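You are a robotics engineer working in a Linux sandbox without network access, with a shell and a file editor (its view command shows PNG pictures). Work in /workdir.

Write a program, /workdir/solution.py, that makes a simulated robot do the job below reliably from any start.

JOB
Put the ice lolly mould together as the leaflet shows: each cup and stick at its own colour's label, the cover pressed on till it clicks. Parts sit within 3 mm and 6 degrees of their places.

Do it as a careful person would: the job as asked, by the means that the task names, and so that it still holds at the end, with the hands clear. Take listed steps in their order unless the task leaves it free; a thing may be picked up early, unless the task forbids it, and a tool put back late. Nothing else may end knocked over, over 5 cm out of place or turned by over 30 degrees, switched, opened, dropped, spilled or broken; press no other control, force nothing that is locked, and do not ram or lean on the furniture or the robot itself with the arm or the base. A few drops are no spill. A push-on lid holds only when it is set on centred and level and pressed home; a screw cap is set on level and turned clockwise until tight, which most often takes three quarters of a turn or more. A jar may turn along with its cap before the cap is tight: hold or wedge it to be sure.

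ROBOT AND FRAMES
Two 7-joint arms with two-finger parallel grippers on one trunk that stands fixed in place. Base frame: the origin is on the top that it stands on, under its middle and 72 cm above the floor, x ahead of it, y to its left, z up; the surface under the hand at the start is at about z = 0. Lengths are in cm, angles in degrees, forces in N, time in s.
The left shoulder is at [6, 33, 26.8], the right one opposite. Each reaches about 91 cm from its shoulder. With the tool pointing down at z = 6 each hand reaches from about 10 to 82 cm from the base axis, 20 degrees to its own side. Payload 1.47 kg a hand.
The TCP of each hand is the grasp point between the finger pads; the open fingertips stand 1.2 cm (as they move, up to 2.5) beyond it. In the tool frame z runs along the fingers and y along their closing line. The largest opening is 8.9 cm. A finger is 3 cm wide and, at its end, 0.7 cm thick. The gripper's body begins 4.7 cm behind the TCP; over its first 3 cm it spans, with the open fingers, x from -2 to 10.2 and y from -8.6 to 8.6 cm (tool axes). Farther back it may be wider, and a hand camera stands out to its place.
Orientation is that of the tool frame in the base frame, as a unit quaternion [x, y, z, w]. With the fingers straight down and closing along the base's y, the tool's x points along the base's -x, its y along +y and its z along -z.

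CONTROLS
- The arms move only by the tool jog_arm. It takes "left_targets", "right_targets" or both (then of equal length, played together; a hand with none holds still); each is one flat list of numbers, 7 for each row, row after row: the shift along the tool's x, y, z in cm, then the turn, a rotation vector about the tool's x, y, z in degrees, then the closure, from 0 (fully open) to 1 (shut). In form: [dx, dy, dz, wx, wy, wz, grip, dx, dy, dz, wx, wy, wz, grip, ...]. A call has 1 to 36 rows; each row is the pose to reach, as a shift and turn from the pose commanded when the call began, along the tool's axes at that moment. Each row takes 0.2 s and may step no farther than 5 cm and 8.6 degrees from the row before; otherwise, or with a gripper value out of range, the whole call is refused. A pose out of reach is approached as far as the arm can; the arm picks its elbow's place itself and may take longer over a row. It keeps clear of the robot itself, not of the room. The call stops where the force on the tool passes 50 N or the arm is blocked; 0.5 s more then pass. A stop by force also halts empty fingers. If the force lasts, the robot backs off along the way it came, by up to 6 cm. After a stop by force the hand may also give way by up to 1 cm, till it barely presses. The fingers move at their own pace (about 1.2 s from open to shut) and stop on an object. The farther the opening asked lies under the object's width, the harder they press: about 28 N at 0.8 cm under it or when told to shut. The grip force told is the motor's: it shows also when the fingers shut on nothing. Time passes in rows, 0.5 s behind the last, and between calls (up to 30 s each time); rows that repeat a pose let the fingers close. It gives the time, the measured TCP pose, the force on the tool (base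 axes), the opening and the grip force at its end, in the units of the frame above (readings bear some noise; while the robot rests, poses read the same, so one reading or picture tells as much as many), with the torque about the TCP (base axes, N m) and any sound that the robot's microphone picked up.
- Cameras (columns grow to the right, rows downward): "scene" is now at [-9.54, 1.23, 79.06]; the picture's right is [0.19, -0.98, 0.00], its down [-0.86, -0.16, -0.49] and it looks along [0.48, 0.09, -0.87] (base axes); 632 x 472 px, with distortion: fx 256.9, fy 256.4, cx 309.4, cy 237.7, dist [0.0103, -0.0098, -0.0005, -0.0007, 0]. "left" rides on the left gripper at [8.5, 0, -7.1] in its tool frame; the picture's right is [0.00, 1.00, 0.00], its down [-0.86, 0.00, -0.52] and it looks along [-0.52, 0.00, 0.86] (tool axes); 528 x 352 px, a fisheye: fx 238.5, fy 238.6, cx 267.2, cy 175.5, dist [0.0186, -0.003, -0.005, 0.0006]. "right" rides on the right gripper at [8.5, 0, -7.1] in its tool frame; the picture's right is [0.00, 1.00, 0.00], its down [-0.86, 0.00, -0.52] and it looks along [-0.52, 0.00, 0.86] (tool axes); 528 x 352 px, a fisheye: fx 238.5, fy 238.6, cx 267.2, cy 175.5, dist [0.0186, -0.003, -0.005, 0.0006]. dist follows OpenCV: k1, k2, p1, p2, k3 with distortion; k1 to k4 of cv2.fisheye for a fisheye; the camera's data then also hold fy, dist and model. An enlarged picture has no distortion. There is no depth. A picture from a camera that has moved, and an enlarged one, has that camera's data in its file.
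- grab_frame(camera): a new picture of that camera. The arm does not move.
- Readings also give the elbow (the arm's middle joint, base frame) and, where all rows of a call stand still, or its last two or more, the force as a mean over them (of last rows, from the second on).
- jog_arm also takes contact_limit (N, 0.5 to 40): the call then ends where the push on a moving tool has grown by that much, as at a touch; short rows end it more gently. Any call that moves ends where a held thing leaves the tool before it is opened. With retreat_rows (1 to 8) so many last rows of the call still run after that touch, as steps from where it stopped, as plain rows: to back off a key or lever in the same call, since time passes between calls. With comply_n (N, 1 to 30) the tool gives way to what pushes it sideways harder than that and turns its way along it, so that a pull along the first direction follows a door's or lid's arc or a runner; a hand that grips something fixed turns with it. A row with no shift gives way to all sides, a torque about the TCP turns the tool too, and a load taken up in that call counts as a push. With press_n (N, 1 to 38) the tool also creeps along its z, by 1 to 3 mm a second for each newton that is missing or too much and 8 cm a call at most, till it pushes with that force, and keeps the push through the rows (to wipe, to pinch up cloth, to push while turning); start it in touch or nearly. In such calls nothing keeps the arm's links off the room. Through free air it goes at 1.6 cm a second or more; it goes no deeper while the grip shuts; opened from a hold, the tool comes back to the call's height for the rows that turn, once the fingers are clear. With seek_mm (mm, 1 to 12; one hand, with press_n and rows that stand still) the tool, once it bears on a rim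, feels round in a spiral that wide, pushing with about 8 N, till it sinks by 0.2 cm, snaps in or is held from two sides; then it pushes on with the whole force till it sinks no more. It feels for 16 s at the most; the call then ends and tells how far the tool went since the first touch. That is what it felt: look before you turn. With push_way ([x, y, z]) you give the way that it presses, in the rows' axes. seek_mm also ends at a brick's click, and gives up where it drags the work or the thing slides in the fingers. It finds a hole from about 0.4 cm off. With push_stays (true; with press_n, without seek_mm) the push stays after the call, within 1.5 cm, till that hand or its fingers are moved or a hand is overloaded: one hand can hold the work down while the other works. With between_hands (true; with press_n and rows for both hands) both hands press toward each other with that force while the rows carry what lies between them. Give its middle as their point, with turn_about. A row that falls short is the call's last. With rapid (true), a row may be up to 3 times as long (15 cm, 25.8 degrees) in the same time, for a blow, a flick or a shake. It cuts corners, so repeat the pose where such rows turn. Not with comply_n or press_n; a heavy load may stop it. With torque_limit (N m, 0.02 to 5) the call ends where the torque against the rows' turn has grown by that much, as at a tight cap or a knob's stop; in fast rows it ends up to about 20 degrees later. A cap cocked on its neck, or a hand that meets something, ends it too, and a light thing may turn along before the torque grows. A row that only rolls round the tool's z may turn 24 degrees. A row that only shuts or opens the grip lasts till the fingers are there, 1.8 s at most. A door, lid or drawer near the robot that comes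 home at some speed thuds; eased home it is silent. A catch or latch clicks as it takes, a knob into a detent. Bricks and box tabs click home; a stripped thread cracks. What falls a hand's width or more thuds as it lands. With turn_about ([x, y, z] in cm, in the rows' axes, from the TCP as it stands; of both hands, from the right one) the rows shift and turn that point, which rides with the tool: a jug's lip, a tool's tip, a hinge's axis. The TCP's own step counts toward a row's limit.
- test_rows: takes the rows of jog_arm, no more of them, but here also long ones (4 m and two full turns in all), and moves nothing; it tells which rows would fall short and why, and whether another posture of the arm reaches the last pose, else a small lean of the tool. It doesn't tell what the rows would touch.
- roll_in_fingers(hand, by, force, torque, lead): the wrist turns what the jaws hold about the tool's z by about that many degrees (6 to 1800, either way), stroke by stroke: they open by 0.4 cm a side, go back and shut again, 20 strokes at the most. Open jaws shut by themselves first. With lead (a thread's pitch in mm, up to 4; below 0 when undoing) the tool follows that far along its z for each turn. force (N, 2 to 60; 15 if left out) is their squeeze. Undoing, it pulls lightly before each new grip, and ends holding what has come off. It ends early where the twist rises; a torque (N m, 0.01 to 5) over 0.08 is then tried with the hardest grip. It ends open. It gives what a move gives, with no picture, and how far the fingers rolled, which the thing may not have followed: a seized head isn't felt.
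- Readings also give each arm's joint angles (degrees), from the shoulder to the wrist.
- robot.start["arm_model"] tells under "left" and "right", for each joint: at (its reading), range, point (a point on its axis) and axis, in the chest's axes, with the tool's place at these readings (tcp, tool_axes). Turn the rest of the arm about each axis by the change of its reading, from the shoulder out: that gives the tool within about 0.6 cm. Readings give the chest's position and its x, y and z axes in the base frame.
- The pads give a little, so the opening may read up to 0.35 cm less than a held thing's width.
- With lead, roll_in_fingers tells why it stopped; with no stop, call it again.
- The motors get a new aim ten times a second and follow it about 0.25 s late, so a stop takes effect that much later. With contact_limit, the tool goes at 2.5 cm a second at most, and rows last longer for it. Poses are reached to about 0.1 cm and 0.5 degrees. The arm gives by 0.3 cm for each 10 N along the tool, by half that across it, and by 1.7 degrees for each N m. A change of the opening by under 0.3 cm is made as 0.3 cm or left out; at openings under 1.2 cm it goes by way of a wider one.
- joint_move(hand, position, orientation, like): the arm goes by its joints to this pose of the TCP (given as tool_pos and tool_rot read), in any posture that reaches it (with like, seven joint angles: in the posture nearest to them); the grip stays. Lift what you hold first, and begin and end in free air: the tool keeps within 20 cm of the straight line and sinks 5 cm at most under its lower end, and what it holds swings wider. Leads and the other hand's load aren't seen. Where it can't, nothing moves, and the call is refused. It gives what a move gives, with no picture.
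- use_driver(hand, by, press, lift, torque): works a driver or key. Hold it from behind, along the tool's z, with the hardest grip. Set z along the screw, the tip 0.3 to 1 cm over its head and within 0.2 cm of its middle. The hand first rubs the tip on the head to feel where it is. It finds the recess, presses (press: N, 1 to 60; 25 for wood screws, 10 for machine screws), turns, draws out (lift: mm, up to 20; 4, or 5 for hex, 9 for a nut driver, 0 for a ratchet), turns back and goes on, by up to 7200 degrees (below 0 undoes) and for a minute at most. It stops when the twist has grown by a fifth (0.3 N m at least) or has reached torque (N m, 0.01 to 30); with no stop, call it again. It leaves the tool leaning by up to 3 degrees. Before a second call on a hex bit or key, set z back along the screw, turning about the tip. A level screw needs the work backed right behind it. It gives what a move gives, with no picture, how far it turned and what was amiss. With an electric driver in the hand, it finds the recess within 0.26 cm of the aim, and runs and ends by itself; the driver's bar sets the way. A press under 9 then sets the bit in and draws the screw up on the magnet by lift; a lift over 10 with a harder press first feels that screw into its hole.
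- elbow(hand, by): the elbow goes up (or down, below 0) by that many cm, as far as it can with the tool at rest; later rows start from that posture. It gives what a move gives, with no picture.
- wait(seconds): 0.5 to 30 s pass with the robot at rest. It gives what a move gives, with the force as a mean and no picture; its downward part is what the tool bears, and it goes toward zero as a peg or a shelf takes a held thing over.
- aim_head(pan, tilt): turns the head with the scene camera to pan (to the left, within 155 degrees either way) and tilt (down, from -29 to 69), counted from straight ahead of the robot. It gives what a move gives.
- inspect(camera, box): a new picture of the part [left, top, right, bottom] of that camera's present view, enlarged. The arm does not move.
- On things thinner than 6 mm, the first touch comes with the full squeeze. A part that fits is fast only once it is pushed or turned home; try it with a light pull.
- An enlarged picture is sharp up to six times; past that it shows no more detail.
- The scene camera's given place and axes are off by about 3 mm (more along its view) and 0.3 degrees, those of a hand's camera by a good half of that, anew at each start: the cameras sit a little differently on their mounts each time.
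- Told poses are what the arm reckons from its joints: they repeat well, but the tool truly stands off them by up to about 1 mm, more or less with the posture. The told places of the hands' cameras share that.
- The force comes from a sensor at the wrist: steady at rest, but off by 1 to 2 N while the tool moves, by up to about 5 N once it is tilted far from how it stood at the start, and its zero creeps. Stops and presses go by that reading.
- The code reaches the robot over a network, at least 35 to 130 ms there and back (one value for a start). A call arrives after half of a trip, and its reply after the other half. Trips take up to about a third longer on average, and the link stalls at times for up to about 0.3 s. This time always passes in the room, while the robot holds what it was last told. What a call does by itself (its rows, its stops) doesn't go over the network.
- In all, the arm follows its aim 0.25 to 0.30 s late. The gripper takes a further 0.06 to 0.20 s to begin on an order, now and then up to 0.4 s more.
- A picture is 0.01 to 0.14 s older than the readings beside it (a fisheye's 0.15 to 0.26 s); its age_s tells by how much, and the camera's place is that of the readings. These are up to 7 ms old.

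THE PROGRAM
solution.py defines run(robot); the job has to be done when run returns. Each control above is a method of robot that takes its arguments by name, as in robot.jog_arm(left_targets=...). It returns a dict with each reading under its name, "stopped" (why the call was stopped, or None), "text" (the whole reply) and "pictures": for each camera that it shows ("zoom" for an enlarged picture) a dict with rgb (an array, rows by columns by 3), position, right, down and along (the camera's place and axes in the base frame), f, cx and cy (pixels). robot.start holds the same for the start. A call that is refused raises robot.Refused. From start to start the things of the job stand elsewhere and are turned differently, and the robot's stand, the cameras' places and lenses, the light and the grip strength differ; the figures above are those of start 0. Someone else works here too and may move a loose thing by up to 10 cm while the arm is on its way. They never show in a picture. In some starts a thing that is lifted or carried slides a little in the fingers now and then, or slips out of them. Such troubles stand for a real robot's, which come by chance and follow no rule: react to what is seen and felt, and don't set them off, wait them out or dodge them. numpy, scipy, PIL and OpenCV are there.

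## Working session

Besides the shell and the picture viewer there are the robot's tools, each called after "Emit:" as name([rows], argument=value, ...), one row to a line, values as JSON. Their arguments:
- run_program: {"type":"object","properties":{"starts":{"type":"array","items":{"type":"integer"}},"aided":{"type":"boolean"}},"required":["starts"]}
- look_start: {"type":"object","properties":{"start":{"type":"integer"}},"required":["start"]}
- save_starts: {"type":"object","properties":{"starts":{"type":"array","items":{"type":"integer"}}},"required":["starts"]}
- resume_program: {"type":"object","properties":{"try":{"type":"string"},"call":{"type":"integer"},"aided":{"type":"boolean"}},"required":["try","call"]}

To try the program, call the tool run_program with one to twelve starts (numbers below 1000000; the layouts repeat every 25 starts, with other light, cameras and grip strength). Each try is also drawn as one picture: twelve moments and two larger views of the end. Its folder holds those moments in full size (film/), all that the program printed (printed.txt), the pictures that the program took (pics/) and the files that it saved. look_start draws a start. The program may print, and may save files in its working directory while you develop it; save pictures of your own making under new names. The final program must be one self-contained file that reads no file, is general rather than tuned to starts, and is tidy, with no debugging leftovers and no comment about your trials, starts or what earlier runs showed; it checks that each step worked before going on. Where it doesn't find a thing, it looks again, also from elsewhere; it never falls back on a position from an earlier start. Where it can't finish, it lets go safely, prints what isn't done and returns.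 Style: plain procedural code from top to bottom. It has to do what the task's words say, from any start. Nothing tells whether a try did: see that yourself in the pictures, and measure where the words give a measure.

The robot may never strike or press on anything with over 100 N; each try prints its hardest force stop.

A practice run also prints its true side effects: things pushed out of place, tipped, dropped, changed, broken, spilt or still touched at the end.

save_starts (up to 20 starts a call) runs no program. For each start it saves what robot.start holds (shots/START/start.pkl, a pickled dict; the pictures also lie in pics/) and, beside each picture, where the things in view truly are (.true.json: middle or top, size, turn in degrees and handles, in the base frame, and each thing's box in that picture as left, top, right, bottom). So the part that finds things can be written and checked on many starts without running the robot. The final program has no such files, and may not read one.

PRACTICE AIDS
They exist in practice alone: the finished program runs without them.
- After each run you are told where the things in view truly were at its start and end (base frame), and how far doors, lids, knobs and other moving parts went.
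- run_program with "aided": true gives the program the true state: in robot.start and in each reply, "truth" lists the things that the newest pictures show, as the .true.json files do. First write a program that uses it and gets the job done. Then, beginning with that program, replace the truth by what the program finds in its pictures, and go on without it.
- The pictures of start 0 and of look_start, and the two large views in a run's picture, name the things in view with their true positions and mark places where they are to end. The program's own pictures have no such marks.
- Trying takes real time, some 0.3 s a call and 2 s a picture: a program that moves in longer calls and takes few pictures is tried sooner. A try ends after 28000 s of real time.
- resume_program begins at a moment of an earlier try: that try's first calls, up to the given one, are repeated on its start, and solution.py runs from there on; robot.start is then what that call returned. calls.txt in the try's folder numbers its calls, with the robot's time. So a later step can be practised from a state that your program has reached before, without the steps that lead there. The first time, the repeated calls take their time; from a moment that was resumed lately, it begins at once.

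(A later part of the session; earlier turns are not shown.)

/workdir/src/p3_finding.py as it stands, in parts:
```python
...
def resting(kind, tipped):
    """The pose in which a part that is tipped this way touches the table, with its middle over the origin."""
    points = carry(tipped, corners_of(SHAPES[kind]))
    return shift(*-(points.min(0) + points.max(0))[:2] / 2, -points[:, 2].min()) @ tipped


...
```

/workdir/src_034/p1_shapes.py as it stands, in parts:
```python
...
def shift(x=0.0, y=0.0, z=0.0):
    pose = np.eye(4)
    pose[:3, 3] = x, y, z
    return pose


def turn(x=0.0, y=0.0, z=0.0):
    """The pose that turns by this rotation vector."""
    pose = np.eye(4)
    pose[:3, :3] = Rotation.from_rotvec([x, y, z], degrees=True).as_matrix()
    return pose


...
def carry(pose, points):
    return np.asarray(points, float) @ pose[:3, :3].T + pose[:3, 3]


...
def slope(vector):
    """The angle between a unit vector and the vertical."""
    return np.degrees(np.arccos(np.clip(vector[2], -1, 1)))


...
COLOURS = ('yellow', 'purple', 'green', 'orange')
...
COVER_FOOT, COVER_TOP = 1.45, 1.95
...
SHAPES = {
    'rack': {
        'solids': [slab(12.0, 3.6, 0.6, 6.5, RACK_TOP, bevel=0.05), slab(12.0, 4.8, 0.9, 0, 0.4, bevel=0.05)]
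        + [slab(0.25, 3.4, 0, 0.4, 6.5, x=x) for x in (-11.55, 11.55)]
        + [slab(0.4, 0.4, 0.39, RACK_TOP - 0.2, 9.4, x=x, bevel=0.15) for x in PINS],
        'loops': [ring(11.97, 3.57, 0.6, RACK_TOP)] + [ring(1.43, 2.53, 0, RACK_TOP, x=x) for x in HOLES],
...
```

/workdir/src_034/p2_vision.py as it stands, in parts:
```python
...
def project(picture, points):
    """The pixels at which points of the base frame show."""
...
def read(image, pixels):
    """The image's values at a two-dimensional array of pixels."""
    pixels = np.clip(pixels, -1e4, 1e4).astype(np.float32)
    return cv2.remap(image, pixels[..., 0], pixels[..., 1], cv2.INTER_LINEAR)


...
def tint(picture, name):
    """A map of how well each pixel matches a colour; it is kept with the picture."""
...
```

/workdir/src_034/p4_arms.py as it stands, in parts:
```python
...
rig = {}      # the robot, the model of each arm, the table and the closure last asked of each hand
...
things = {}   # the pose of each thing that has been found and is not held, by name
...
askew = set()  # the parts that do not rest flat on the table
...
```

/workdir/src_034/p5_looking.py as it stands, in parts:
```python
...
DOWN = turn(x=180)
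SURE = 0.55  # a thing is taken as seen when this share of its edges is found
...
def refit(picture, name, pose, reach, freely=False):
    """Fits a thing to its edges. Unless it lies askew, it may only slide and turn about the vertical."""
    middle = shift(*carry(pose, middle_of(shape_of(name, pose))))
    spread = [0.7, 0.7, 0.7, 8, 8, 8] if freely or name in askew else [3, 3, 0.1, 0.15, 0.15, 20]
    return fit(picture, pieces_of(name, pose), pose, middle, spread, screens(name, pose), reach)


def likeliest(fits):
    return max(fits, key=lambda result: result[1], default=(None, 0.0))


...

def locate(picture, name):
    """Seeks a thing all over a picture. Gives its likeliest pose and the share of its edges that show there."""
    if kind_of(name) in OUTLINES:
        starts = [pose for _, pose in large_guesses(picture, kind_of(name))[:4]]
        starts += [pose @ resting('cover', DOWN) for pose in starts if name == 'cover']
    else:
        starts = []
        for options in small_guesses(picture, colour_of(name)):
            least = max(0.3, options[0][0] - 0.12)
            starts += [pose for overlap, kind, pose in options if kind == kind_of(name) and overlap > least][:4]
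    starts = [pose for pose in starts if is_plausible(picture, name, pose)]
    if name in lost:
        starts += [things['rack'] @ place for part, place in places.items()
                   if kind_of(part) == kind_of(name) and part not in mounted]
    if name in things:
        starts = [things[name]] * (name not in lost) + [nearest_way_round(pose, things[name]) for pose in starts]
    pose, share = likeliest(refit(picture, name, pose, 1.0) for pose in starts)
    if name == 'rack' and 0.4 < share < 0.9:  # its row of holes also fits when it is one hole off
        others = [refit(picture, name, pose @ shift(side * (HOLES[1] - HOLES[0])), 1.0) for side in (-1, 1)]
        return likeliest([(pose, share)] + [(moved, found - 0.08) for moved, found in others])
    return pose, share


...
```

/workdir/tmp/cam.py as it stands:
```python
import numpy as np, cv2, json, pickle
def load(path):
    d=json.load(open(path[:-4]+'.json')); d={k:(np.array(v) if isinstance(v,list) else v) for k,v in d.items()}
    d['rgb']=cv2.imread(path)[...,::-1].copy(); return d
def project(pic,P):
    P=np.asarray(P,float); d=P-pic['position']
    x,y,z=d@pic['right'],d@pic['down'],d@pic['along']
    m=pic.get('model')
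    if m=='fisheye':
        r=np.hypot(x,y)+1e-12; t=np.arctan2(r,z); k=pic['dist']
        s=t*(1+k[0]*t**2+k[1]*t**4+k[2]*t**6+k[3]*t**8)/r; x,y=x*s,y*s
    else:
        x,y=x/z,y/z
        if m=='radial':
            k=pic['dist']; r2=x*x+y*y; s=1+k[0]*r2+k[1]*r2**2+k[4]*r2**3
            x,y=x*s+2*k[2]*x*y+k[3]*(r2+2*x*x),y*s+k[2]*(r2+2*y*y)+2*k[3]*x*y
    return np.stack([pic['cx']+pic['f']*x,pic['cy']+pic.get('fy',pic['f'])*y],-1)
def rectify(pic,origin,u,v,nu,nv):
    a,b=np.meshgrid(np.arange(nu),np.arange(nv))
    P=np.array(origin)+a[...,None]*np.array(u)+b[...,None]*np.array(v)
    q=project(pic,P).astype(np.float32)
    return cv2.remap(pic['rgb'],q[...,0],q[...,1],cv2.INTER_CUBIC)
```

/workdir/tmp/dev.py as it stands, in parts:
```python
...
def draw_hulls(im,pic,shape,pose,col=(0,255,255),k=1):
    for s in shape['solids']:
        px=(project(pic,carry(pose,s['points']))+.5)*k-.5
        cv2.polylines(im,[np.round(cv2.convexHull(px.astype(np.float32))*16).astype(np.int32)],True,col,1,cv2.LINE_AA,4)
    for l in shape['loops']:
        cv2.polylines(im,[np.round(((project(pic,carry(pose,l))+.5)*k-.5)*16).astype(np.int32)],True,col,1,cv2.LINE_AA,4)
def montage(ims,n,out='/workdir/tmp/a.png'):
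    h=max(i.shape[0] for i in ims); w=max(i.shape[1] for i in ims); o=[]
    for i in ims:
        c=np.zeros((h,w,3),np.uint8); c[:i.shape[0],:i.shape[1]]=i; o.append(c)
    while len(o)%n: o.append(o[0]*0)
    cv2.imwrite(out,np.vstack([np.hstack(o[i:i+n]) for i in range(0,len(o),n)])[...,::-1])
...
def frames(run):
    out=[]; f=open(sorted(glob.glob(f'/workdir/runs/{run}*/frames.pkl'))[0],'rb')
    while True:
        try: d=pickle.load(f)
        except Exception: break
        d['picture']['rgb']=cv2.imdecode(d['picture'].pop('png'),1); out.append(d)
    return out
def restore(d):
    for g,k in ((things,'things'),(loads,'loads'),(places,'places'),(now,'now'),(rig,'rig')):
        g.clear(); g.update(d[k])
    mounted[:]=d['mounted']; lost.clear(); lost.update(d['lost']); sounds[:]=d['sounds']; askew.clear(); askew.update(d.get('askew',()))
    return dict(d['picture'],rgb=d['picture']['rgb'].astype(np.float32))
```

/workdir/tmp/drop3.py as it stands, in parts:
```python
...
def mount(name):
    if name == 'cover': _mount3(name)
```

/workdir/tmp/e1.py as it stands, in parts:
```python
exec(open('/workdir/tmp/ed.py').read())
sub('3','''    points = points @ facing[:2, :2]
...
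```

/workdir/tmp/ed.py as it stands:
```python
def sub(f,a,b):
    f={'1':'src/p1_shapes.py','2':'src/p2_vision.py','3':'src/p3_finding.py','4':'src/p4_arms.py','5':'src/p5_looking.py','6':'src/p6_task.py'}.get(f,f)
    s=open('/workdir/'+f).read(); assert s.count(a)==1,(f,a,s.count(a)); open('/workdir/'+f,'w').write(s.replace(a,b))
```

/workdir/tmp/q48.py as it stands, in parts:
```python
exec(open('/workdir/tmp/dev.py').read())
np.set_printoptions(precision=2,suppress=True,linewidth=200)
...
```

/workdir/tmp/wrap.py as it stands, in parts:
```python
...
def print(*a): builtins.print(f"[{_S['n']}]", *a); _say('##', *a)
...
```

```bash
cd /workdir; awk '/^--- mount cover/{f=1} f' runs/042_start1026/log.txt | awk '/^--- mount yellow stick/{exit} {print}' | grep -v "joint_move\|locate [yogp]\|locate rack\|locate wood\|locate leaf" | cut -c1-130 | sed -n '121,230p' | grep -v "ASKEW cover views . None\|^[0-9]* picture #.* scene"; cat > tmp/q49.py <<'E'
exec(open('/workdir/tmp/dev.py').read())
F=frames('042_start1026'); ims=[]
for k in (36,37,41,42,43,54):
    d=F[k-1]; pic=restore(d); im=np.ascontiguousarray(pic['rgb'].astype(np.uint8))
    if 'cover' in things and k in(42,43): draw_hulls(im,pic,SHAPES['cover'],things['cover'])
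    cv2.putText(im,str(k),(5,20),0,.6,(0,255,255),2); ims.append(im)
montage(ims,3)
E
python tmp/q49.py
```

```text
      ASKEW cover views 3 (17.90 8.13 4.50 yaw 107.7 tilt 103.3) share 0.71 err -0.89 -2.93 2.16 ang 116.4 truetilt 74 0.8s
--- pick_up cover
196 t385 jog_arm right (22.89 2.47 17.70 yaw -70.8 tilt 166.7) w 2.48 F [-0.5, -0.2, 0.0] q [65, -4, -5, 128, 9, 66, 126]   
197 picture #67 right wide f 238
      locate cover (17.90 7.70 4.50 yaw 108.1 tilt 99.1) share 0.46 err -0.89 -3.36 2.17 ang 110.7 truetilt 74 0.8s
## Trying again: the cover is not where it was.
--- mount cover
--- survey cover
      locate cover (36.49 8.34 7.04 yaw 88.6 tilt 0.1) share 0.58 err 17.70 -2.71 4.70 ang 76.6 truetilt 74 0.2s
      locate cover (36.48 8.95 7.05 yaw 88.7 tilt 0.1) share 0.41 err 17.69 -2.11 4.71 ang 76.6 truetilt 74 0.2s
      locate cover (36.44 8.35 7.04 yaw 88.9 tilt 0.1) share 0.63 err 17.65 -2.71 4.70 ang 76.5 truetilt 74 0.2s
209 picture #71 right wide f 238
      locate cover (36.33 8.07 7.02 yaw 85.4 tilt 0.1) share 0.56 err 17.55 -2.99 4.68 ang 77.4 truetilt 74 0.3s
215 picture #72 left wide f 238
      locate cover (36.38 8.27 7.01 yaw 88.5 tilt 0.1) share 0.63 err 17.60 -2.79 4.67 ang 76.6 truetilt 74 0.3s
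217 picture #73 left wide f 238
      locate cover (36.20 8.02 6.99 yaw 87.7 tilt 0.1) share 0.58 err 17.42 -3.04 4.66 ang 76.8 truetilt 74 0.3s
220 picture #74 left wide f 238
      locate cover (36.28 8.08 6.97 yaw 85.3 tilt 0.1) share 0.54 err 17.50 -2.97 4.63 ang 77.4 truetilt 74 0.4s
222 picture #75 left wide f 238
      locate cover (36.91 8.40 6.99 yaw 87.9 tilt 0.1) share 0.94 err 18.12 -2.66 4.65 ang 76.7 truetilt 74 0.3s
--- pick_up cover
224 t450 jog_arm left (36.75 5.39 23.43 yaw -92.1 tilt 179.7) w 7.56 F [0.1, 0.0, 0.3] q [59, -11, -16, 128, -4, 63, -47]   
225 picture #76 left wide f 238
      locate cover (37.00 7.57 6.98 yaw 86.7 tilt 0.1) share 0.48 err 18.21 -3.48 4.64 ang 77.1 truetilt 74 0.3s
## Trying again: the cover is not where it was.
--- mount cover
--- survey cover
      locate cover (36.68 8.33 7.04 yaw 85.8 tilt 0.1) share 0.59 err 17.89 -2.73 4.70 ang 77.3 truetilt 74 0.3s
      locate cover (36.47 8.97 7.04 yaw 88.7 tilt 0.1) share 0.42 err 17.68 -2.09 4.71 ang 76.6 truetilt 74 0.3s
      locate cover (36.45 8.95 7.04 yaw 88.4 tilt 0.1) share 0.45 err 17.67 -2.11 4.70 ang 76.6 truetilt 74 0.3s
235 picture #80 left wide f 238
      locate cover (37.00 7.69 7.00 yaw 88.1 tilt 0.1) share 0.55 err 18.21 -3.36 4.67 ang 76.7 truetilt 74 0.4s
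237 picture #81 left wide f 238
      locate cover (35.87 7.87 7.02 yaw 87.8 tilt 0.1) share 0.58 err 17.08 -3.18 4.68 ang 76.8 truetilt 74 0.3s
      ASKEW cover views 3 (17.96 9.65 3.17 yaw 108.7 tilt 85.6) share 0.58 err -0.82 -1.41 0.83 ang 105.6 truetilt 74 0.5s
244 picture #82 right wide f 238
      locate cover (36.43 8.06 7.00 yaw 87.5 tilt 0.1) share 0.46 err 17.64 -3.00 4.66 ang 76.8 truetilt 74 0.3s
250 picture #83 left wide f 238
      locate cover (36.57 8.03 7.00 yaw 88.1 tilt 0.1) share 0.55 err 17.78 -3.03 4.66 ang 76.7 truetilt 74 0.3s
252 picture #84 left wide f 238
      locate cover (36.11 7.96 7.01 yaw 88.5 tilt 0.1) share 0.50 err 17.33 -3.10 4.67 ang 76.6 truetilt 74 0.3s
254 picture #85 left wide f 238
      locate cover (36.17 7.77 7.00 yaw 86.9 tilt 0.1) share 0.49 err 17.38 -3.29 4.66 ang 77.0 truetilt 74 0.4s
      ASKEW cover views 3 (17.26 9.53 3.32 yaw -69.8 tilt 90.4) share 0.80 err -1.53 -1.53 0.98 ang 107.0 truetilt 74 0.6s
--- pick_up cover
256 t509 jog_arm left (21.33 3.66 16.90 yaw -69.8 tilt 179.6) w 2.48 F [-0.1, 0.2, 0.2] q [61, -23, 1, 149, 1, 54, -8]   
257 picture #86 left wide f 238
      locate cover (17.58 9.63 3.27 yaw -68.6 tilt 82.8) share 0.57 err -1.20 -1.43 0.93 ang 104.1 truetilt 74 0.4s
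258 t512 jog_arm left (20.99 3.79 12.99 yaw -70.1 tilt 171.9) w 2.48 F [0.2, -0.6, -0.6] q [59, -22, 7, 157, -6, 41, 1]   
259 t515 jog_arm left (20.93 3.82 8.41 yaw -70.0 tilt 172.1) w 2.48 F [0.0, -0.1, 0.3] q [57, -14, 9, 160, -9, 30, 4] guarded  
260 picture #87 left zoom f 333
      refit cover (17.44 9.89 2.96 yaw -68.7 tilt 83.4) share 0.87 moved 0.43 1.6 err -1.35 -1.17 0.62 ang 103.6 truetilt 74
      refit cover (17.66 8.95 4.49 yaw -68.5 tilt 85.8) share 0.70 moved 1.40 3.3 err -1.13 -2.11 2.15 ang 106.9 truetilt 74
261 t516 jog_arm left (20.93 4.01 7.96 yaw -70.0 tilt 172.8) w 2.48 F [-0.1, 0.1, 0.1] q [57, -13, 8, 160, -9, 31, 3]   
262 t518 jog_arm left (21.45 4.00 3.48 yaw -70.0 tilt 172.8) w 2.48 F [0.0, -0.1, 0.2] q [54, -3, 9, 160, -17, 21, 9] guarded  
263 t520 jog_arm left (21.46 4.00 3.52 yaw -69.9 tilt 172.8) w 0.53 F [0.6, -0.3, 1.7] q [54, -3, 9, 160, -17, 21, 9]   
264 t523 jog_arm left (20.98 4.05 8.04 yaw -70.0 tilt 172.8) w 0.53 F [0.0, 0.0, -0.9] q [57, -13, 9, 160, -9, 31, 3] guarded  
265 t524 jog_arm left (21.03 4.11 19.05 yaw -70.0 tilt 173.0) w 0.48 F [-0.1, 0.3, -0.7] q [60, -28, 6, 151, -5, 55, -2]   
--- hand_over left
268 t533 jog_arm right (19.31 -35.35 72.88 yaw -45.2 tilt 151.0) w 7.56 F [-0.1, -0.1, -0.1] q [-9, -24, 0, 40, 0, 135, 32]   
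--- check_grip left right
271 picture #88 right zoom f 335
      fit None (25.67 -7.96 27.49 yaw 126.0 tilt 3.9) share 0.22 step [ 0.02 -0.02 -0.31] [-0.  -0.2  0.1] err 0.54 -0.11 -0.26 an
      fit None (25.56 -7.86 27.53 yaw 125.3 tilt 4.4) share 0.28 step [0.15 0.03 0.05] [ 0.1  0.5 -0.7] err 0.42 0.00 -0.22 ang 6.
      fit None (25.27 -7.86 27.72 yaw 118.6 tilt 4.2) share 0.93 step [0.15 0.24 0.2 ] [-0.  -0.2 -6.7] err 0.13 -0.00 -0.03 ang 0
      fit None (25.26 -7.86 27.73 yaw 118.6 tilt 4.1) share 0.94 step [0.   0.   0.01] [ 0.  -0.1 -0. ] err 0.13 -0.00 -0.02 ang 0
      fit None (25.83 -7.65 27.52 yaw 128.1 tilt 4.3) share 0.26 step [-0.03  0.38 -0.01] [-0.  -0.1 -3.2] err 0.70 0.21 -0.23 ang
      fit None (25.82 -7.66 27.52 yaw 128.0 tilt 4.2) share 0.26 step [0.   0.02 0.  ] [-0.  -0.1 -0.1] err 0.69 0.20 -0.23 ang 9.
      fit None (25.27 -7.86 27.72 yaw 118.6 tilt 4.2) share 0.94 step [ 0.2  -0.46  0.2 ] [-0.  -0.2 -0.7] err 0.13 -0.00 -0.03 an
      fit None (25.26 -7.86 27.73 yaw 118.6 tilt 4.1) share 0.94 step [0.   0.   0.01] [ 0.  -0.1 -0. ] err 0.13 -0.00 -0.02 ang 0
      fit None (26.82 -6.56 27.62 yaw 142.4 tilt 4.4) share 0.17 step [-0.03 -0.01  0.11] [-0.  -0.   2.1] err 1.69 1.29 -0.13 ang
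      fit None (26.79 -6.62 27.64 yaw 142.1 tilt 4.3) share 0.17 step [-0.01  0.06  0.02] [-0.  -0.1 -0.3] err 1.66 1.24 -0.11 ang
      fit None (23.84 -8.50 27.64 yaw 109.9 tilt 4.3) share 0.24 step [0.32 0.06 0.14] [-0.  -0.  -0.4] err -1.29 -0.65 -0.11 ang 
      fit None (23.84 -8.50 27.67 yaw 109.9 tilt 4.2) share 0.24 step [0.   0.   0.03] [ 0.  -0.1  0. ] err -1.29 -0.64 -0.08 ang 
      fit None (25.27 -7.87 27.68 yaw 118.6 tilt 4.4) share 0.91 step [0.08 0.24 0.86] [ 0.   0.  -6.7] err 0.14 -0.02 -0.07 ang 0
      fit None (25.26 -7.86 27.73 yaw 118.6 tilt 4.1) share 0.94 step [0.01 0.   0.04] [-0.  -0.3 -0. ] err 0.13 -0.00 -0.03 ang 0
      fit None (25.96 -7.79 27.18 yaw 128.1 tilt 5.2) share 0.21 step [-0.25  0.38  0.33] [ 0.2  0.8 -3.2] err 0.83 0.07 -0.57 ang
      fit None (25.94 -7.78 27.29 yaw 128.0 tilt 5.2) share 0.26 step [0.01 0.01 0.11] [ 0.   0.1 -0.1] err 0.81 0.08 -0.46 ang 9.
      fit None (25.27 -7.87 27.68 yaw 118.6 tilt 4.4) share 0.91 step [ 0.14 -0.47  0.86] [-0.   0.  -0.7] err 0.14 -0.02 -0.07 an
      fit None (25.26 -7.86 27.73 yaw 118.6 tilt 4.1) share 0.94 step [0.01 0.   0.04] [-0.  -0.3  0. ] err 0.13 -0.00 -0.03 ang 0
      fit None (26.63 -6.49 27.02 yaw 142.1 tilt 4.8) share 0.20 step [0.16 0.07 0.23] [0.1 0.4 1.7] err 1.49 1.36 -0.73 ang 23.0 
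      fit None (26.64 -6.48 27.04 yaw 142.4 tilt 4.9) share 0.17 step [-0.   -0.02  0.02] [0.1 0.1 0.3] err 1.51 1.38 -0.71 ang 23
      fit None (23.87 -8.52 27.14 yaw 109.3 tilt 5.4) share 0.20 step [0.28 0.04 0.34] [-0.1  1.1 -0.9] err -1.27 -0.66 -0.61 ang 
      fit None (23.87 -8.49 27.34 yaw 109.6 tilt 5.9) share 0.20 step [ 0.01 -0.01  0.2 ] [-0.1  0.5  0.2] err -1.27 -0.64 -0.42 a
      fit None (25.42 -8.29 27.09 yaw 119.1 tilt 6.6) share 0.61 step [-0.35  0.36  1.04] [ 0.3  2.3 -6.2] err 0.29 -0.43 -0.66 an
      fit None (25.39 -8.18 27.28 yaw 119.0 tilt 6.3) share 0.67 step [ 0.09 -0.03  0.19] [-0.  -0.4 -0.1] err 0.26 -0.32 -0.48 an
      fit None (25.92 -7.53 26.07 yaw 128.7 tilt 4.5) share 0.11 step [-0.    0.23  0.05] [ 0.   0.1 -2.6] err 0.79 0.33 -1.68 ang
      fit None (25.91 -7.53 26.08 yaw 128.7 tilt 4.5) share 0.11 step [0.   0.01 0.01] [ 0. -0. -0.] err 0.78 0.33 -1.67 ang 9.7 t
      fit None (25.36 -8.06 27.40 yaw 118.8 tilt 5.6) share 0.71 step [-0.11 -0.46  1.36] [ 0.   1.2 -0.5] err 0.23 -0.20 -0.36 an
      fit None (25.27 -7.87 27.70 yaw 118.6 tilt 4.4) share 0.91 step [ 0.18 -0.02  0.32] [-0.1 -1.2 -0.3] err 0.14 -0.01 -0.05 an
      fit None (27.11 -6.35 25.96 yaw 143.4 tilt 4.3) share 0.12 step [-0.1  -0.36 -0.05] [-0.1 -0.1  3. ] err 1.98 1.50 -1.79 ang
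      fit None (27.17 -6.35 25.87 yaw 143.1 tilt 4.3) share 0.11 step [-0.04 -0.05 -0.09] [ 0.   0.1 -0.2] err 2.04 1.51 -1.88 ang
      fit None (23.71 -8.47 26.08 yaw 108.5 tilt 4.6) share 0.23 step [0.4  0.18 0.09] [-0.   0.2 -1.8] err -1.43 -0.61 -1.67 ang 
      fit None (23.70 -8.45 26.13 yaw 108.4 tilt 4.6) share 0.24 step [0.02 0.   0.05] [-0.   0.  -0.1] err -1.43 -0.59 -1.62 ang 
```

View /workdir/tmp/a.png

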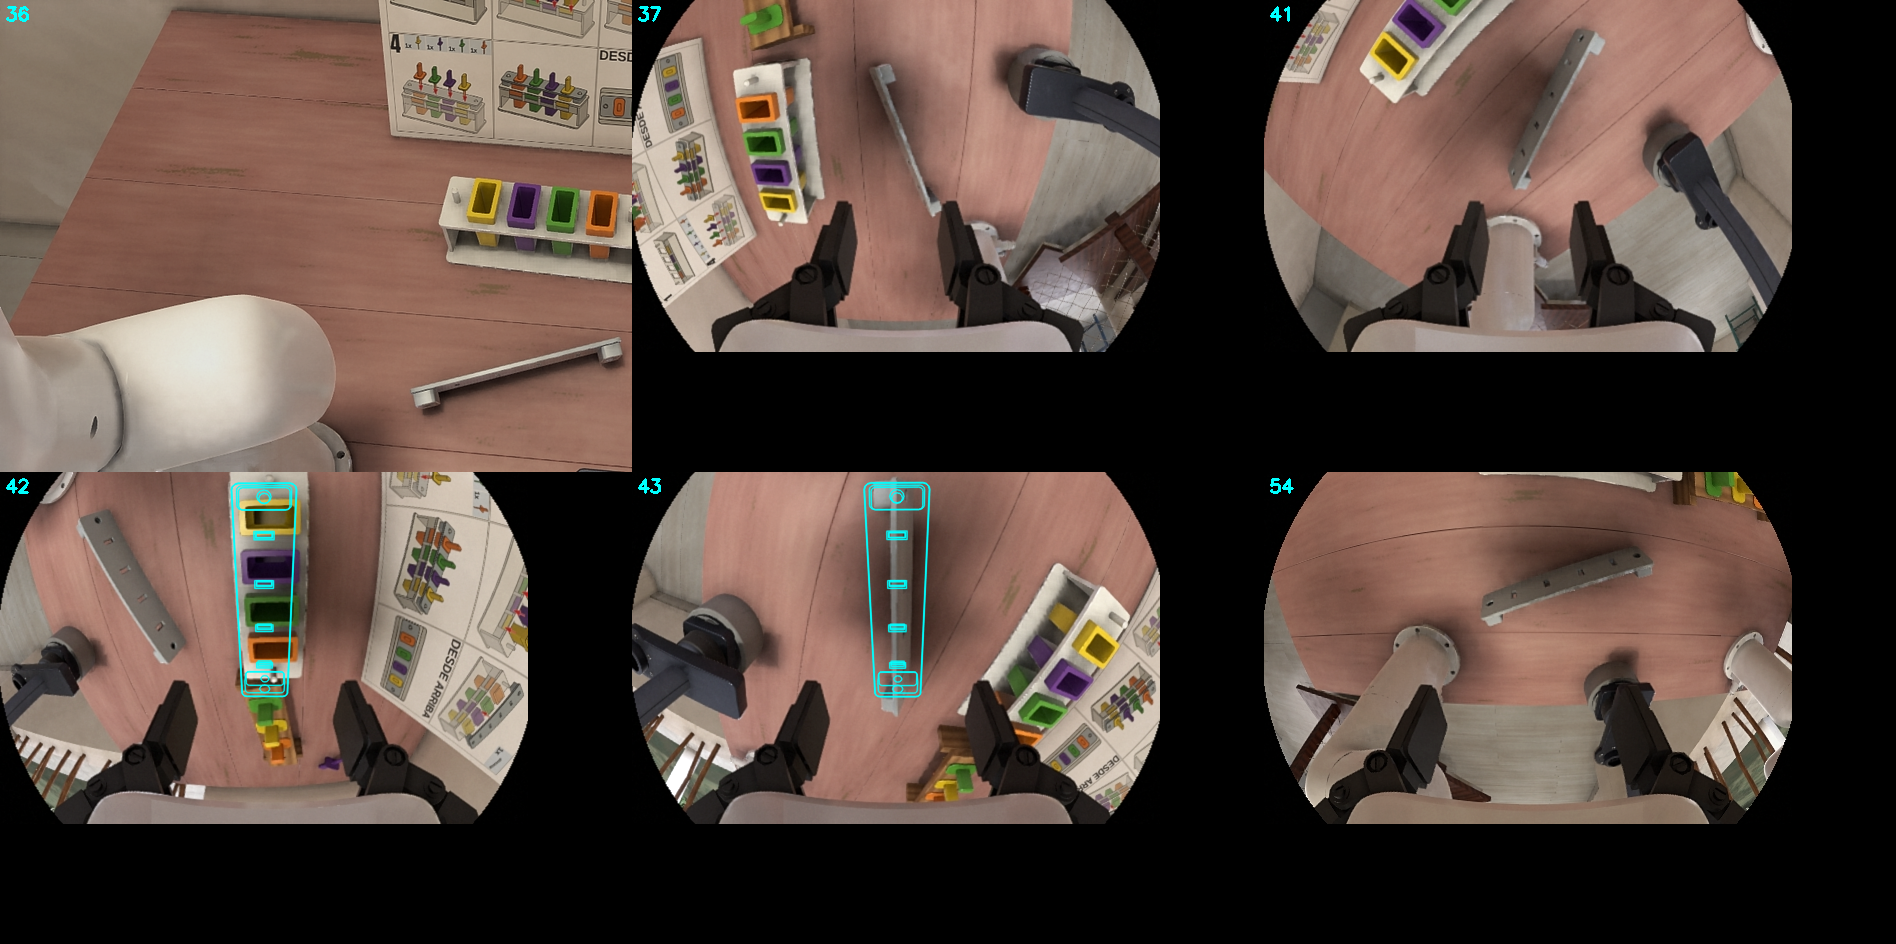

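```bash
cd /workdir; sed -n '58,300p' src/p3_finding.py
```

```text
def large_guesses(picture, kind):
    """The likeliest poses of a large thing, from the contrast along its outline."""
    colour, contrast, pairs = OUTLINES[kind]
    layers = {}
    for z in set(pairs[..., 2].round(1).ravel()):
        values, covered = plan_view(picture, colour, z, 2)
        layers[z] = np.pad(np.where(covered, values / contrast, np.nan), 60, constant_values=np.nan)
    rows, columns = GRID[::2, ::2].shape[:2]
    yaws, scores = np.arange(-180, 0, 3), []
    for yaw in yaws:
        cells = np.round(carry(turn(z=yaw), pairs)[..., :2] / (2 * CELL)).astype(int) + 60
        score = np.zeros((rows // 2, columns // 2), np.float32)
        for cell, heights in zip(cells, pairs[..., 2].round(1)):
            inner, outer = (layers[z][i:i + rows:2, j:j + columns:2] for (i, j), z in zip(cell, heights))
            score += np.fmin(np.fmax(inner - outer, 0), 1)
        scores.append(score / len(pairs))
    scores, guesses = np.array(scores), []
    for _ in range(5):
        k, i, j = np.unravel_index(np.argmax(scores), scores.shape)
        guesses.append((scores[k, i, j], on_table(*GRID[4 * i, 4 * j], yaws[k])))
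        scores[:, max(i - 2, 0):i + 3, max(j - 2, 0):j + 3] = 0
    return guesses


def resting(kind, tipped):
    """The pose in which a part that is tipped this way touches the table, with its middle over the origin."""
    points = carry(tipped, corners_of(SHAPES[kind]))
    return shift(*-(points.min(0) + points.max(0))[:2] / 2, -points[:, 2].min()) @ tipped


# How the coloured parts may rest: their kind, their pose, which of their solids show, and the turn that repeats it.
RESTS = [('cup', np.eye(4), slice(None), 180), ('cup', resting('cup', turn(x=180)), slice(None), 180),
         ('cup', resting('cup', turn(y=85.4)), slice(None), 360), ('cup', resting('cup', turn(x=84.1)), slice(None), 360),
         ('stick', shift(z=STAND_TOP - BLADE), slice(0, 2), 180),
         ('stick', resting('stick', turn(y=-104.3)), slice(None), 360)]


def silhouette(picture, bodies, pose, centre, size):
    """A square of the grid round `centre` that shows what these solids hide of the table."""
    eye, canvas = picture['position'], np.zeros((size, size), np.uint8)
    for body in bodies:
        rays = carry(pose, body['points']) - eye
        cells = (eye[:2] + rays[:, :2] * eye[2] / np.maximum(-rays[:, 2:], 1) - centre) / CELL + (size - 1) / 2
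        cv2.fillConvexPoly(canvas, cv2.convexHull(np.round(16 * cells[:, ::-1]).astype(np.int32)), 1, shift=4)
    return canvas


def small_guesses(picture, colour):
    """For each patch of a colour: how well the part that suits it best covers it, its kind and its pose."""
    values, covered = plan_view(picture, colour, 0.0)
    mask = cv2.morphologyEx((covered & (values > 0.4)).astype(np.uint8), cv2.MORPH_CLOSE, np.ones((3, 3)))
    _, patches, stats, centres = cv2.connectedComponentsWithStats(mask)
    eye, guesses = picture['position'], []
    for k in 1 + np.argsort(-stats[1:, 4])[:8]:
        if stats[k, 4] * CELL ** 2 < 7:
            break
        size = int(np.clip(2 * stats[k, 2:4].max(), 60, 240))
        patch = cv2.getRectSubPix((patches == k).astype(np.float32), (size, size), tuple(centres[k]))
        centre, options = CORNER + CELL * centres[k, ::-1], []
        for kind, rest, shown, period in RESTS:
            nearer = 1 - carry(rest, SHAPES[kind]['solids'][0]['points']).mean(0)[2] / eye[2]
            for yaw in range(0, period, 12):
                pose = on_table(*eye[:2] + (centre - eye[:2]) * nearer, yaw) @ rest
                for _ in range(2):
                    drawn = silhouette(picture, SHAPES[kind]['solids'][shown], pose, centre, size)
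                    sums = cv2.moments(drawn)
                    off = np.array([sums['m01'], sums['m10']]) / (sums['m00'] + 1e-6) - (size - 1) / 2
                    pose = shift(*-off * CELL * nearer) @ pose
                options.append((np.minimum(drawn, patch).sum() / np.maximum(drawn, patch).sum(), kind, pose))
        guesses.append(sorted(options, key=lambda option: -option[0]))
    return guesses


# ---------------------------------------------------------------- finding a part that lies askew


def patch_rays(picture, colour, lookalikes, chances, random):
    """Lines of sight into the likeliest patch of a colour that the lookalikes do not account for, and round it.

    `chances` rates each cell of the grid. Gives the rays and their weights, which add up to 1 within the patch
    and are negative round it.
    """
    def widened(mask, cells):
        return cv2.dilate(mask.astype(np.uint8), np.ones((2 * cells + 1,) * 2)) > 0

    def rays_to(spots):
        return unit(np.column_stack([spots, np.zeros(len(spots))]) - picture['position'])

    values, covered = plan_view(picture, colour, 0.0)
    covered &= chances > 0
    mask = covered & (values > 0.4)
    accounted = mask.copy()
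    accounted[mask] = np.isfinite(free_lengths(picture['position'], rays_to(GRID[mask]), lookalikes))
    covered &= ~widened(accounted, 3)
    mask &= covered
    _, patches = cv2.connectedComponents(widened(mask, 5).astype(np.uint8))
    inside = mask & (patches == np.argmax(np.bincount(patches[mask], chances[mask], 1)))
    around = covered & widened(inside, 7) & ~widened(mask, 1)
    if min(inside.sum(), around.sum()) * CELL ** 2 < 4:
        return None
    spots = np.vstack([random.choice(GRID[inside], 150), random.choice(GRID[around], 250)])
    return rays_to(spots), np.repeat([1 / 150, -around.sum() / inside.sum() / 250], [150, 250])


def cover_scores(kind, places, turns, eye, rays, weights, lengths):
    """How well a part covers a patch, and no more, at each of many poses; the rays are free for these lengths."""
    origins = np.einsum('ni,nij->jn', eye - places, turns)[..., None].astype(np.float32)
    rates = 1 / (np.moveaxis(turns, 2, 0).astype(np.float32) @ rays.T.astype(np.float32) + 1e-9)
    shown = np.zeros(rates.shape[1:], bool)
    for centre, half in SHAPES[kind]['blocks']:
        ends = [((centre[:3, 3] + side * half).astype(np.float32)[:, None, None] - origins) * rates for side in (-1, 1)]
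        shown |= np.minimum(*ends).max(0) < np.minimum(np.maximum(*ends).min(0), lengths.astype(np.float32))
    return shown @ weights


def askew_guesses(kind, views, random):
    """The poses in which a part best covers its patches in several views: each an eye, rays, weights and lengths."""
    aims = [unit(rays[weights > 0].mean(0)) for _, rays, weights, _ in views]
    across = [np.eye(3) - np.outer(aim, aim) for aim in aims]
    centre = np.linalg.solve(sum(across) + 1e-6 * np.eye(3), sum(a @ view[0] for a, view in zip(across, views)))
    middle, brood = middle_of(SHAPES[kind]), 12
    sizes = np.maximum(np.ptp(corners_of(SHAPES[kind]), axis=0) / 3 - 2.4, 0.6)

    def rate(middles, turns):
        lowest = middles[:, 2] + (turns.as_matrix()[:, 2] @ (corners_of(SHAPES[kind]) - middle).T).min(1)
        covered = [cover_scores(kind, middles - turns.apply(middle), turns.as_matrix(), *view) for view in views]
        return np.mean(covered, 0) - 0.2 * np.maximum(-0.3 - lowest, 0)

    turns = Rotation.from_quat(random.normal(size=(2500, 4)))
    middles = centre + turns.apply(sizes * random.normal(size=(2500, 3)))
    scores = rate(middles, turns)
    for spread in np.geomspace(1, 0.12, 14):
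        parents = np.repeat(np.argsort(-scores)[:int(150 * spread ** 1.2)], brood)
        noise = spread * random.normal(size=(len(parents), 6))
        noise[::brood] = 0
        middles = middles[parents] + turns[parents].apply(np.sqrt(0.6 * sizes) * noise[:, :3])
        turns = Rotation.from_rotvec(0.25 * noise[:, 3:]) * turns[parents]
        scores = rate(middles, turns)
        best = scores.reshape(-1, brood).argmax(1) + np.arange(0, len(scores), brood)
        middles, turns, scores = middles[best], turns[best], scores[best]
    return [(scores[k], shift(*middles[k]) @ turn(*turns[k].as_rotvec(degrees=True)) @ shift(*-middle))
            for k in np.argsort(-scores)]
```

```bash
cd /workdir; sed -n 105,166p src/p1_shapes.py; sed -n '/^def tint/,/^def in_frame/p' src/p2_vision.py | head -50; grep -l "truetilt \(6\|7\|8\|9\|10\|11\)[0-9] " runs/*/log.txt | while read f; do n=$(grep -c "locate cover.*truetilt \(7[2-6]\|10[4-8]\) " $f); [ $n -gt 0 ] && echo $f $n; done
```

```text
PARTS = [colour + ' cup' for colour in COLOURS] + ['cover'] + [colour + ' stick' for colour in COLOURS]
HOLES = (-6.9, -2.3, 2.3, 6.9)
PINS = (-10.4, 10.4)
RACK_TOP, STAND_TOP = 7.0, 5.8
COVER_FOOT, COVER_TOP = 1.45, 1.95
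CUP_RIM, CUP_TOP = 6.2, 7.6
BLADE, GUARD_TOP, STICK_TOP = 5.2, 5.6, 9.2
LABEL_Y, LABEL_Z = 3.62, 6.15
TABLE_SIZE = (80.0, 120.0)

# solids: convex pieces; loops: rims in flat faces, anticlockwise as seen from outside; blocks: boxes to keep clear of.
SHAPES = {
    'rack': {
        'solids': [slab(12.0, 3.6, 0.6, 6.5, RACK_TOP, bevel=0.05), slab(12.0, 4.8, 0.9, 0, 0.4, bevel=0.05)]
        + [slab(0.25, 3.4, 0, 0.4, 6.5, x=x) for x in (-11.55, 11.55)]
        + [slab(0.4, 0.4, 0.39, RACK_TOP - 0.2, 9.4, x=x, bevel=0.15) for x in PINS],
        'loops': [ring(11.97, 3.57, 0.6, RACK_TOP)] + [ring(1.43, 2.53, 0, RACK_TOP, x=x) for x in HOLES],
        'blocks': [block(12.0, 3.7, 5.4, RACK_TOP), block(12.0, 4.8, 0, 0.4)]
        + [block(0.4, 3.5, 0, RACK_TOP, x=x) for x in (-11.55, 11.55)]
        + [block(0.4, 0.4, RACK_TOP, 9.4, x=x) for x in PINS]},
    'cover': {
        'solids': [slab(11.7, 2.8, 0.6, COVER_FOOT, COVER_TOP, bevel=0.05)]
        + [slab(1.1, 2.4, 0.4, 0, COVER_FOOT, x=x) for x in PINS],
        'loops': [ring(11.65, 2.75, 0.55, COVER_TOP)] + [ring(0.38, 0.88, 0, COVER_TOP, x=x) for x in HOLES]
        + [ring(0.23, 0.73, 0, COVER_TOP - 0.15, x=x) for x in HOLES]
        + [ring(0.6, 0.6, 0.59, COVER_TOP, x=x) for x in PINS]
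        + [ring(0.23, 0.73, 0, COVER_FOOT, x=x)[::-1] for x in HOLES]
        + [ring(*size, 0, x=x)[::-1] for x in PINS for size in ((1.1, 2.4, 0.4), (0.5, 0.5, 0.49))],
        'blocks': [block(11.7, 2.8, COVER_FOOT, COVER_TOP)] + [block(1.1, 2.4, 0, COVER_FOOT, x=x) for x in PINS]},
    'cup': {
        'solids': [slab(1.66, 2.76, 0.3, CUP_RIM, CUP_TOP, bevel=0.05),
                   solid(ring(1.08, 2.08, 0.3, 0), ring(1.32, 2.4, 0.3, CUP_RIM))],
        'loops': [ring(1.1, 2.2, 0.3, CUP_TOP)],
        'blocks': [block(1.65, 2.75, CUP_RIM, CUP_TOP), block(1.25, 2.3, 0, CUP_RIM)]},
    'stick': {
        'solids': [slab(1.4, 2.4, 0.8, BLADE, GUARD_TOP, bevel=0.05),
                   solid(ring(0.5, 1.1, 0.4, GUARD_TOP), ring(0.5, 1.1, 0.4, STICK_TOP - 0.2),
                         ring(0.3, 0.9, 0.2, STICK_TOP)),
                   slab(0.15, 0.65, 0, 0.5, BLADE), solid(ring(0.15, 0.35, 0, 0), ring(0.15, 0.65, 0, 0.5))],
        'loops': [],
        'blocks': [block(1.4, 2.4, BLADE, GUARD_TOP), block(0.5, 1.1, GUARD_TOP, STICK_TOP),
                   block(0.15, 0.65, 0, BLADE)]},
    'stand': {
        'solids': [slab(10.45, 2.7, 0, 4.3, STAND_TOP)] + [slab(0.6, 4.0, 0, 0, 4.1, x=x) for x in (-9.95, 9.95)],
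        'loops': [ring(0.22, 0.75, 0, STAND_TOP, x=x) for x in (-7.5, -2.5, 2.5, 7.5)],
        'blocks': [block(10.5, 2.8, 4.0, STAND_TOP)] + [block(0.6, 4.0, 0, 4.1, x=x) for x in (-9.95, 9.95)]},
    'leaflet': {
        'solids': [solid(ring(21.0, 0.05, 0, 0, y=-9.5), ring(21.0, 0.05, 0, 26.5, y=5.3))],
        'loops': [],
        'blocks': [(shift(0, -2.1, 13.25) @ turn(x=-29.2) @ shift(y=2), np.array([21.0, 2.2, 15.4])),
                   block(21.0, 4.5, 0, 26.5, y=6.5), block(21.0, 6.0, 0, 10.0, y=3.0)]},
}
# What shows of the rack with its cover on, and of a stick in a slot.
COVERED_RACK = {
    'solids': SHAPES['rack']['solids'] + [solid(body['points'] + RACK_TOP * UP) for body in SHAPES['cover']['solids']],
    'loops': [loop + RACK_TOP * UP for loop in SHAPES['cover']['loops']] + SHAPES['rack']['loops'][:1]}
SLOTTED_STICK = {'solids': SHAPES['stick']['solids'][:2], 'loops': []}
LABEL = {'solids': [slab(1.8, 0.1, 0, LABEL_Z - 0.6, LABEL_Z + 0.6, y=y) for y in (-LABEL_Y, LABEL_Y)], 'loops': []}

# ---------------------------------------------------------------- shape of a hand

OPEN = 8.9
def tint(picture, name):
    """A map of how well each pixel matches a colour; it is kept with the picture."""
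    if name not in picture:
        rgb = cv2.GaussianBlur(picture['rgb'], (0, 0), 0.8)
        hue, saturation, value = cv2.split(cv2.cvtColor(rgb + 3, cv2.COLOR_RGB2HSV))
        red, green, blue = cv2.split(np.log(rgb + 8))
        if name in HUES:
            (first, low, high, last), (pale, rich) = HUES[name]
            picture[name] = (ramp(hue, first, low) * ramp(hue, last, high)
                             * ramp(saturation, pale, rich) * ramp(value, 10, 22))
        else:
            picture[name] = {'dark': ramp(value, 90, 40), 'pale': ramp(saturation, 0.2, 0.1) * ramp(value, 55, 85),
                             'red': red - green,
                             'grey': 2 * (green - red) + 0.5 * blue, 'wood': ramp(green - blue, 0.3, 0.5)}[name]
    return picture[name]


# For each colour: the hues at which its match begins, is full, falls off and ends; and likewise its saturation.
HUES = {'yellow': ((32, 39, 55, 64), (0.35, 0.6)), 'purple': ((235, 255, 314, 337), (0.15, 0.35)),
        'green': ((60, 75, 125, 145), (0.2, 0.4)), 'orange': ((8, 15, 28, 35), (0.53, 0.77))}
# What is left of each colour where glare makes it pale, as weights of red, green and blue.
CASTS = {'yellow': (0, 1, -1), 'purple': (0, -1, 1), 'green': (-0.5, 1, -0.5), 'orange': (1, -1, 0)}

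# ---------------------------------------------------------------- fitting a shape to its edges


def free_lengths(eye, rays, things):
    """How far each line of sight goes till it meets one of the (shape, pose) things."""
    lengths = np.full(len(rays), np.inf)
    for shape, pose in things:
        origin, turned = carry(inverse(pose), eye), rays @ pose[:3, :3]
        for body in shape['solids']:
            normals, offsets = body['planes'][:, :3], body['planes'][:, 3]
            rate = turned @ normals.T + 1e-12
            meet = -(normals @ origin + offsets) / rate
            enter, leave = np.where(rate < 0, meet, 0).max(1), np.where(rate > 0, meet, np.inf).min(1)
            lengths = np.minimum(lengths, np.where(enter < leave, enter, np.inf))
    return lengths


def screened(eye, points, things, short=0.35):
    """Which lines of sight meet one of the things at least `short` before their points."""
    return free_lengths(eye, unit(points - eye), things) < np.linalg.norm(points - eye, axis=1) - short


def edge_points(picture, shape, pose, others):
    """Points on the shape's visible edges in its own frame, their outward directions, and which are on its outline."""
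    eye = carry(inverse(pose), picture['position'])
    lines = [(loop, False) for loop in shape['loops'] if np.linalg.det(loop[:3] - eye) < 0]
    for body in shape['solids']:
runs/025_start202/log.txt 69
runs/025_start223/log.txt 6
runs/027_start210/log.txt 6
runs/027_start217/log.txt 20
runs/042_start1026/log.txt 52
```

```bash
cd /workdir; cat > tmp/e2.py <<'E'
exec(open('/workdir/tmp/ed.py').read())
sub('3','''         ('stick', resting('stick', turn(y=-104.3)), slice(None), 360)]
''','''         ('stick', resting('stick', turn(y=-104.3)), slice(None), 360)]
# How else the cover may rest than on its feet: on its back, or on a long edge somewhere within its outline.
COVER_RESTS = [resting('cover', turn(x=180))] + [
    shift(y=aside) @ resting('cover', turn(x=tilt)) for tilt in (-74.6, 74.6) for aside in (-2, 0, 2)]
''')
sub('5','''        starts += [pose @ resting('cover', DOWN) for pose in starts if name == 'cover']
''','''        if name == 'cover':
            starts += [pose @ rest for pose in starts for rest in (COVER_RESTS if name in lost else COVER_RESTS[:1])]
''')
sub('5','''    pose, share = likeliest(refit(picture, name, pose, 1.0) for pose in starts)
''','''    fits = [refit(picture, name, pose, 1.0) for pose in starts]
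    pose, share = likeliest(result for result in fits if name != 'cover' or not shows_colours(picture, result[0]))
''')
sub('5','''def locate(picture, name):
''','''def shows_colours(picture, pose):
    """Whether the cups' colours show where the cover would be: the filled rack has much the same outline."""
    spots = carry(pose, [(x, y, COVER_TOP) for x in np.linspace(-8.5, 8.5, 35) for y in (-2, -1, 0, 1, 2)])
    return sum(read(tint(picture, colour), project(picture, spots)).mean() for colour in COLOURS) > 0.2


def locate(picture, name):
''')
E
python tmp/e2.py; cat > tmp/q50.py <<'E'
exec(open('/workdir/tmp/dev.py').read())
np.set_printoptions(precision=2,suppress=True,linewidth=200)
def colours(picture,pose):
    spots = carry(pose, [(x, y, COVER_TOP) for x in np.linspace(-8.5, 8.5, 35) for y in (-2, -1, 0, 1, 2)])
    return sum(read(tint(picture, colour), project(picture, spots)).mean() for colour in COLOURS)
NEW=(list(COVER_RESTS),shows_colours); OLD=(COVER_RESTS[:1],lambda *a:False)
for run in sys.argv[1:]:
    res={'old':[],'new':[]}; tilts=set(); col=[]
    for k,d in enumerate(frames(run)):
        if 'cover' in d['lost'] and 'cover' in d['truth'] and not d['loads'] and 'cover' not in d['mounted']:
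            for tag,(COVER_RESTS,shows_colours) in (('old',OLD),('new',NEW)):
                pic=restore(d); askew.clear(); rig.setdefault('setbacks',0)
                t=d['truth']['cover']; p,s=locate(pic,'cover'); tilts.add(round(slope(t[:3,2])))
                if s<SURE: r='.'
                else:
                    e=np.linalg.norm((p@shift(z=.975)-t@shift(z=.975))[:3,3]); ok=e<1 and abs(slope(p[:3,2])-slope(t[:3,2]))<12
                    r=('+' if s>.7 else 'o') if ok else ('X' if s>.7 else 'x')
                    if tag=='old': col.append((ok,p[2,3]>6,colours(pic,p)))
                res[tag].append(r)
    print(run,sorted(tilts),'colours ok max',round(max([c for o,h,c in col if o],default=-1),2),'false-on-rack min',np.sort([c for o,h,c in col if not o and h])[:4])
    for tag in res: print('   ',tag,''.join(res[tag]),flush=True)
E
export OMP_NUM_THREADS=1; time python tmp/q50.py 042_start1026 025_start223 027_start210 027_start217 042_start1040 042_start1043
```

```text
042_start1026 [0, 74] colours ok max -1 false-on-rack min [0.7 0.7 0.7 0.7]
    old .xxx.xx..xXx.x....
    new .xx.xx..xxxx...x.x
025_start223 [0, 1, 74] colours ok max 0.0 false-on-rack min []
    old +......xx.x+xx+xx+xx+xx+xx+xx+xx+xx+xx+xx+xx+xx+x
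    new +.++.X.xx.x+xx+xx+xx+xx+xx+xx+xx+xx+xx+xx+xx+xx+x
027_start210 [0, 74] colours ok max -1 false-on-rack min [0.12]
    old xx...
    new xx...
027_start217 [0, 74] colours ok max -1 false-on-rack min []
    old x.xx..xx..xx.
    new x.++x.++X.++.
042_start1040 [0] colours ok max 0.0 false-on-rack min [0.7  0.71]
    old xx+xx
    new x.+xx
042_start1043 [0] colours ok max 0.0 false-on-rack min [0.65]
    old xx++x
    new xx++x
real	3m8.517s
user	3m6.513s
sys	0m0.614s
```

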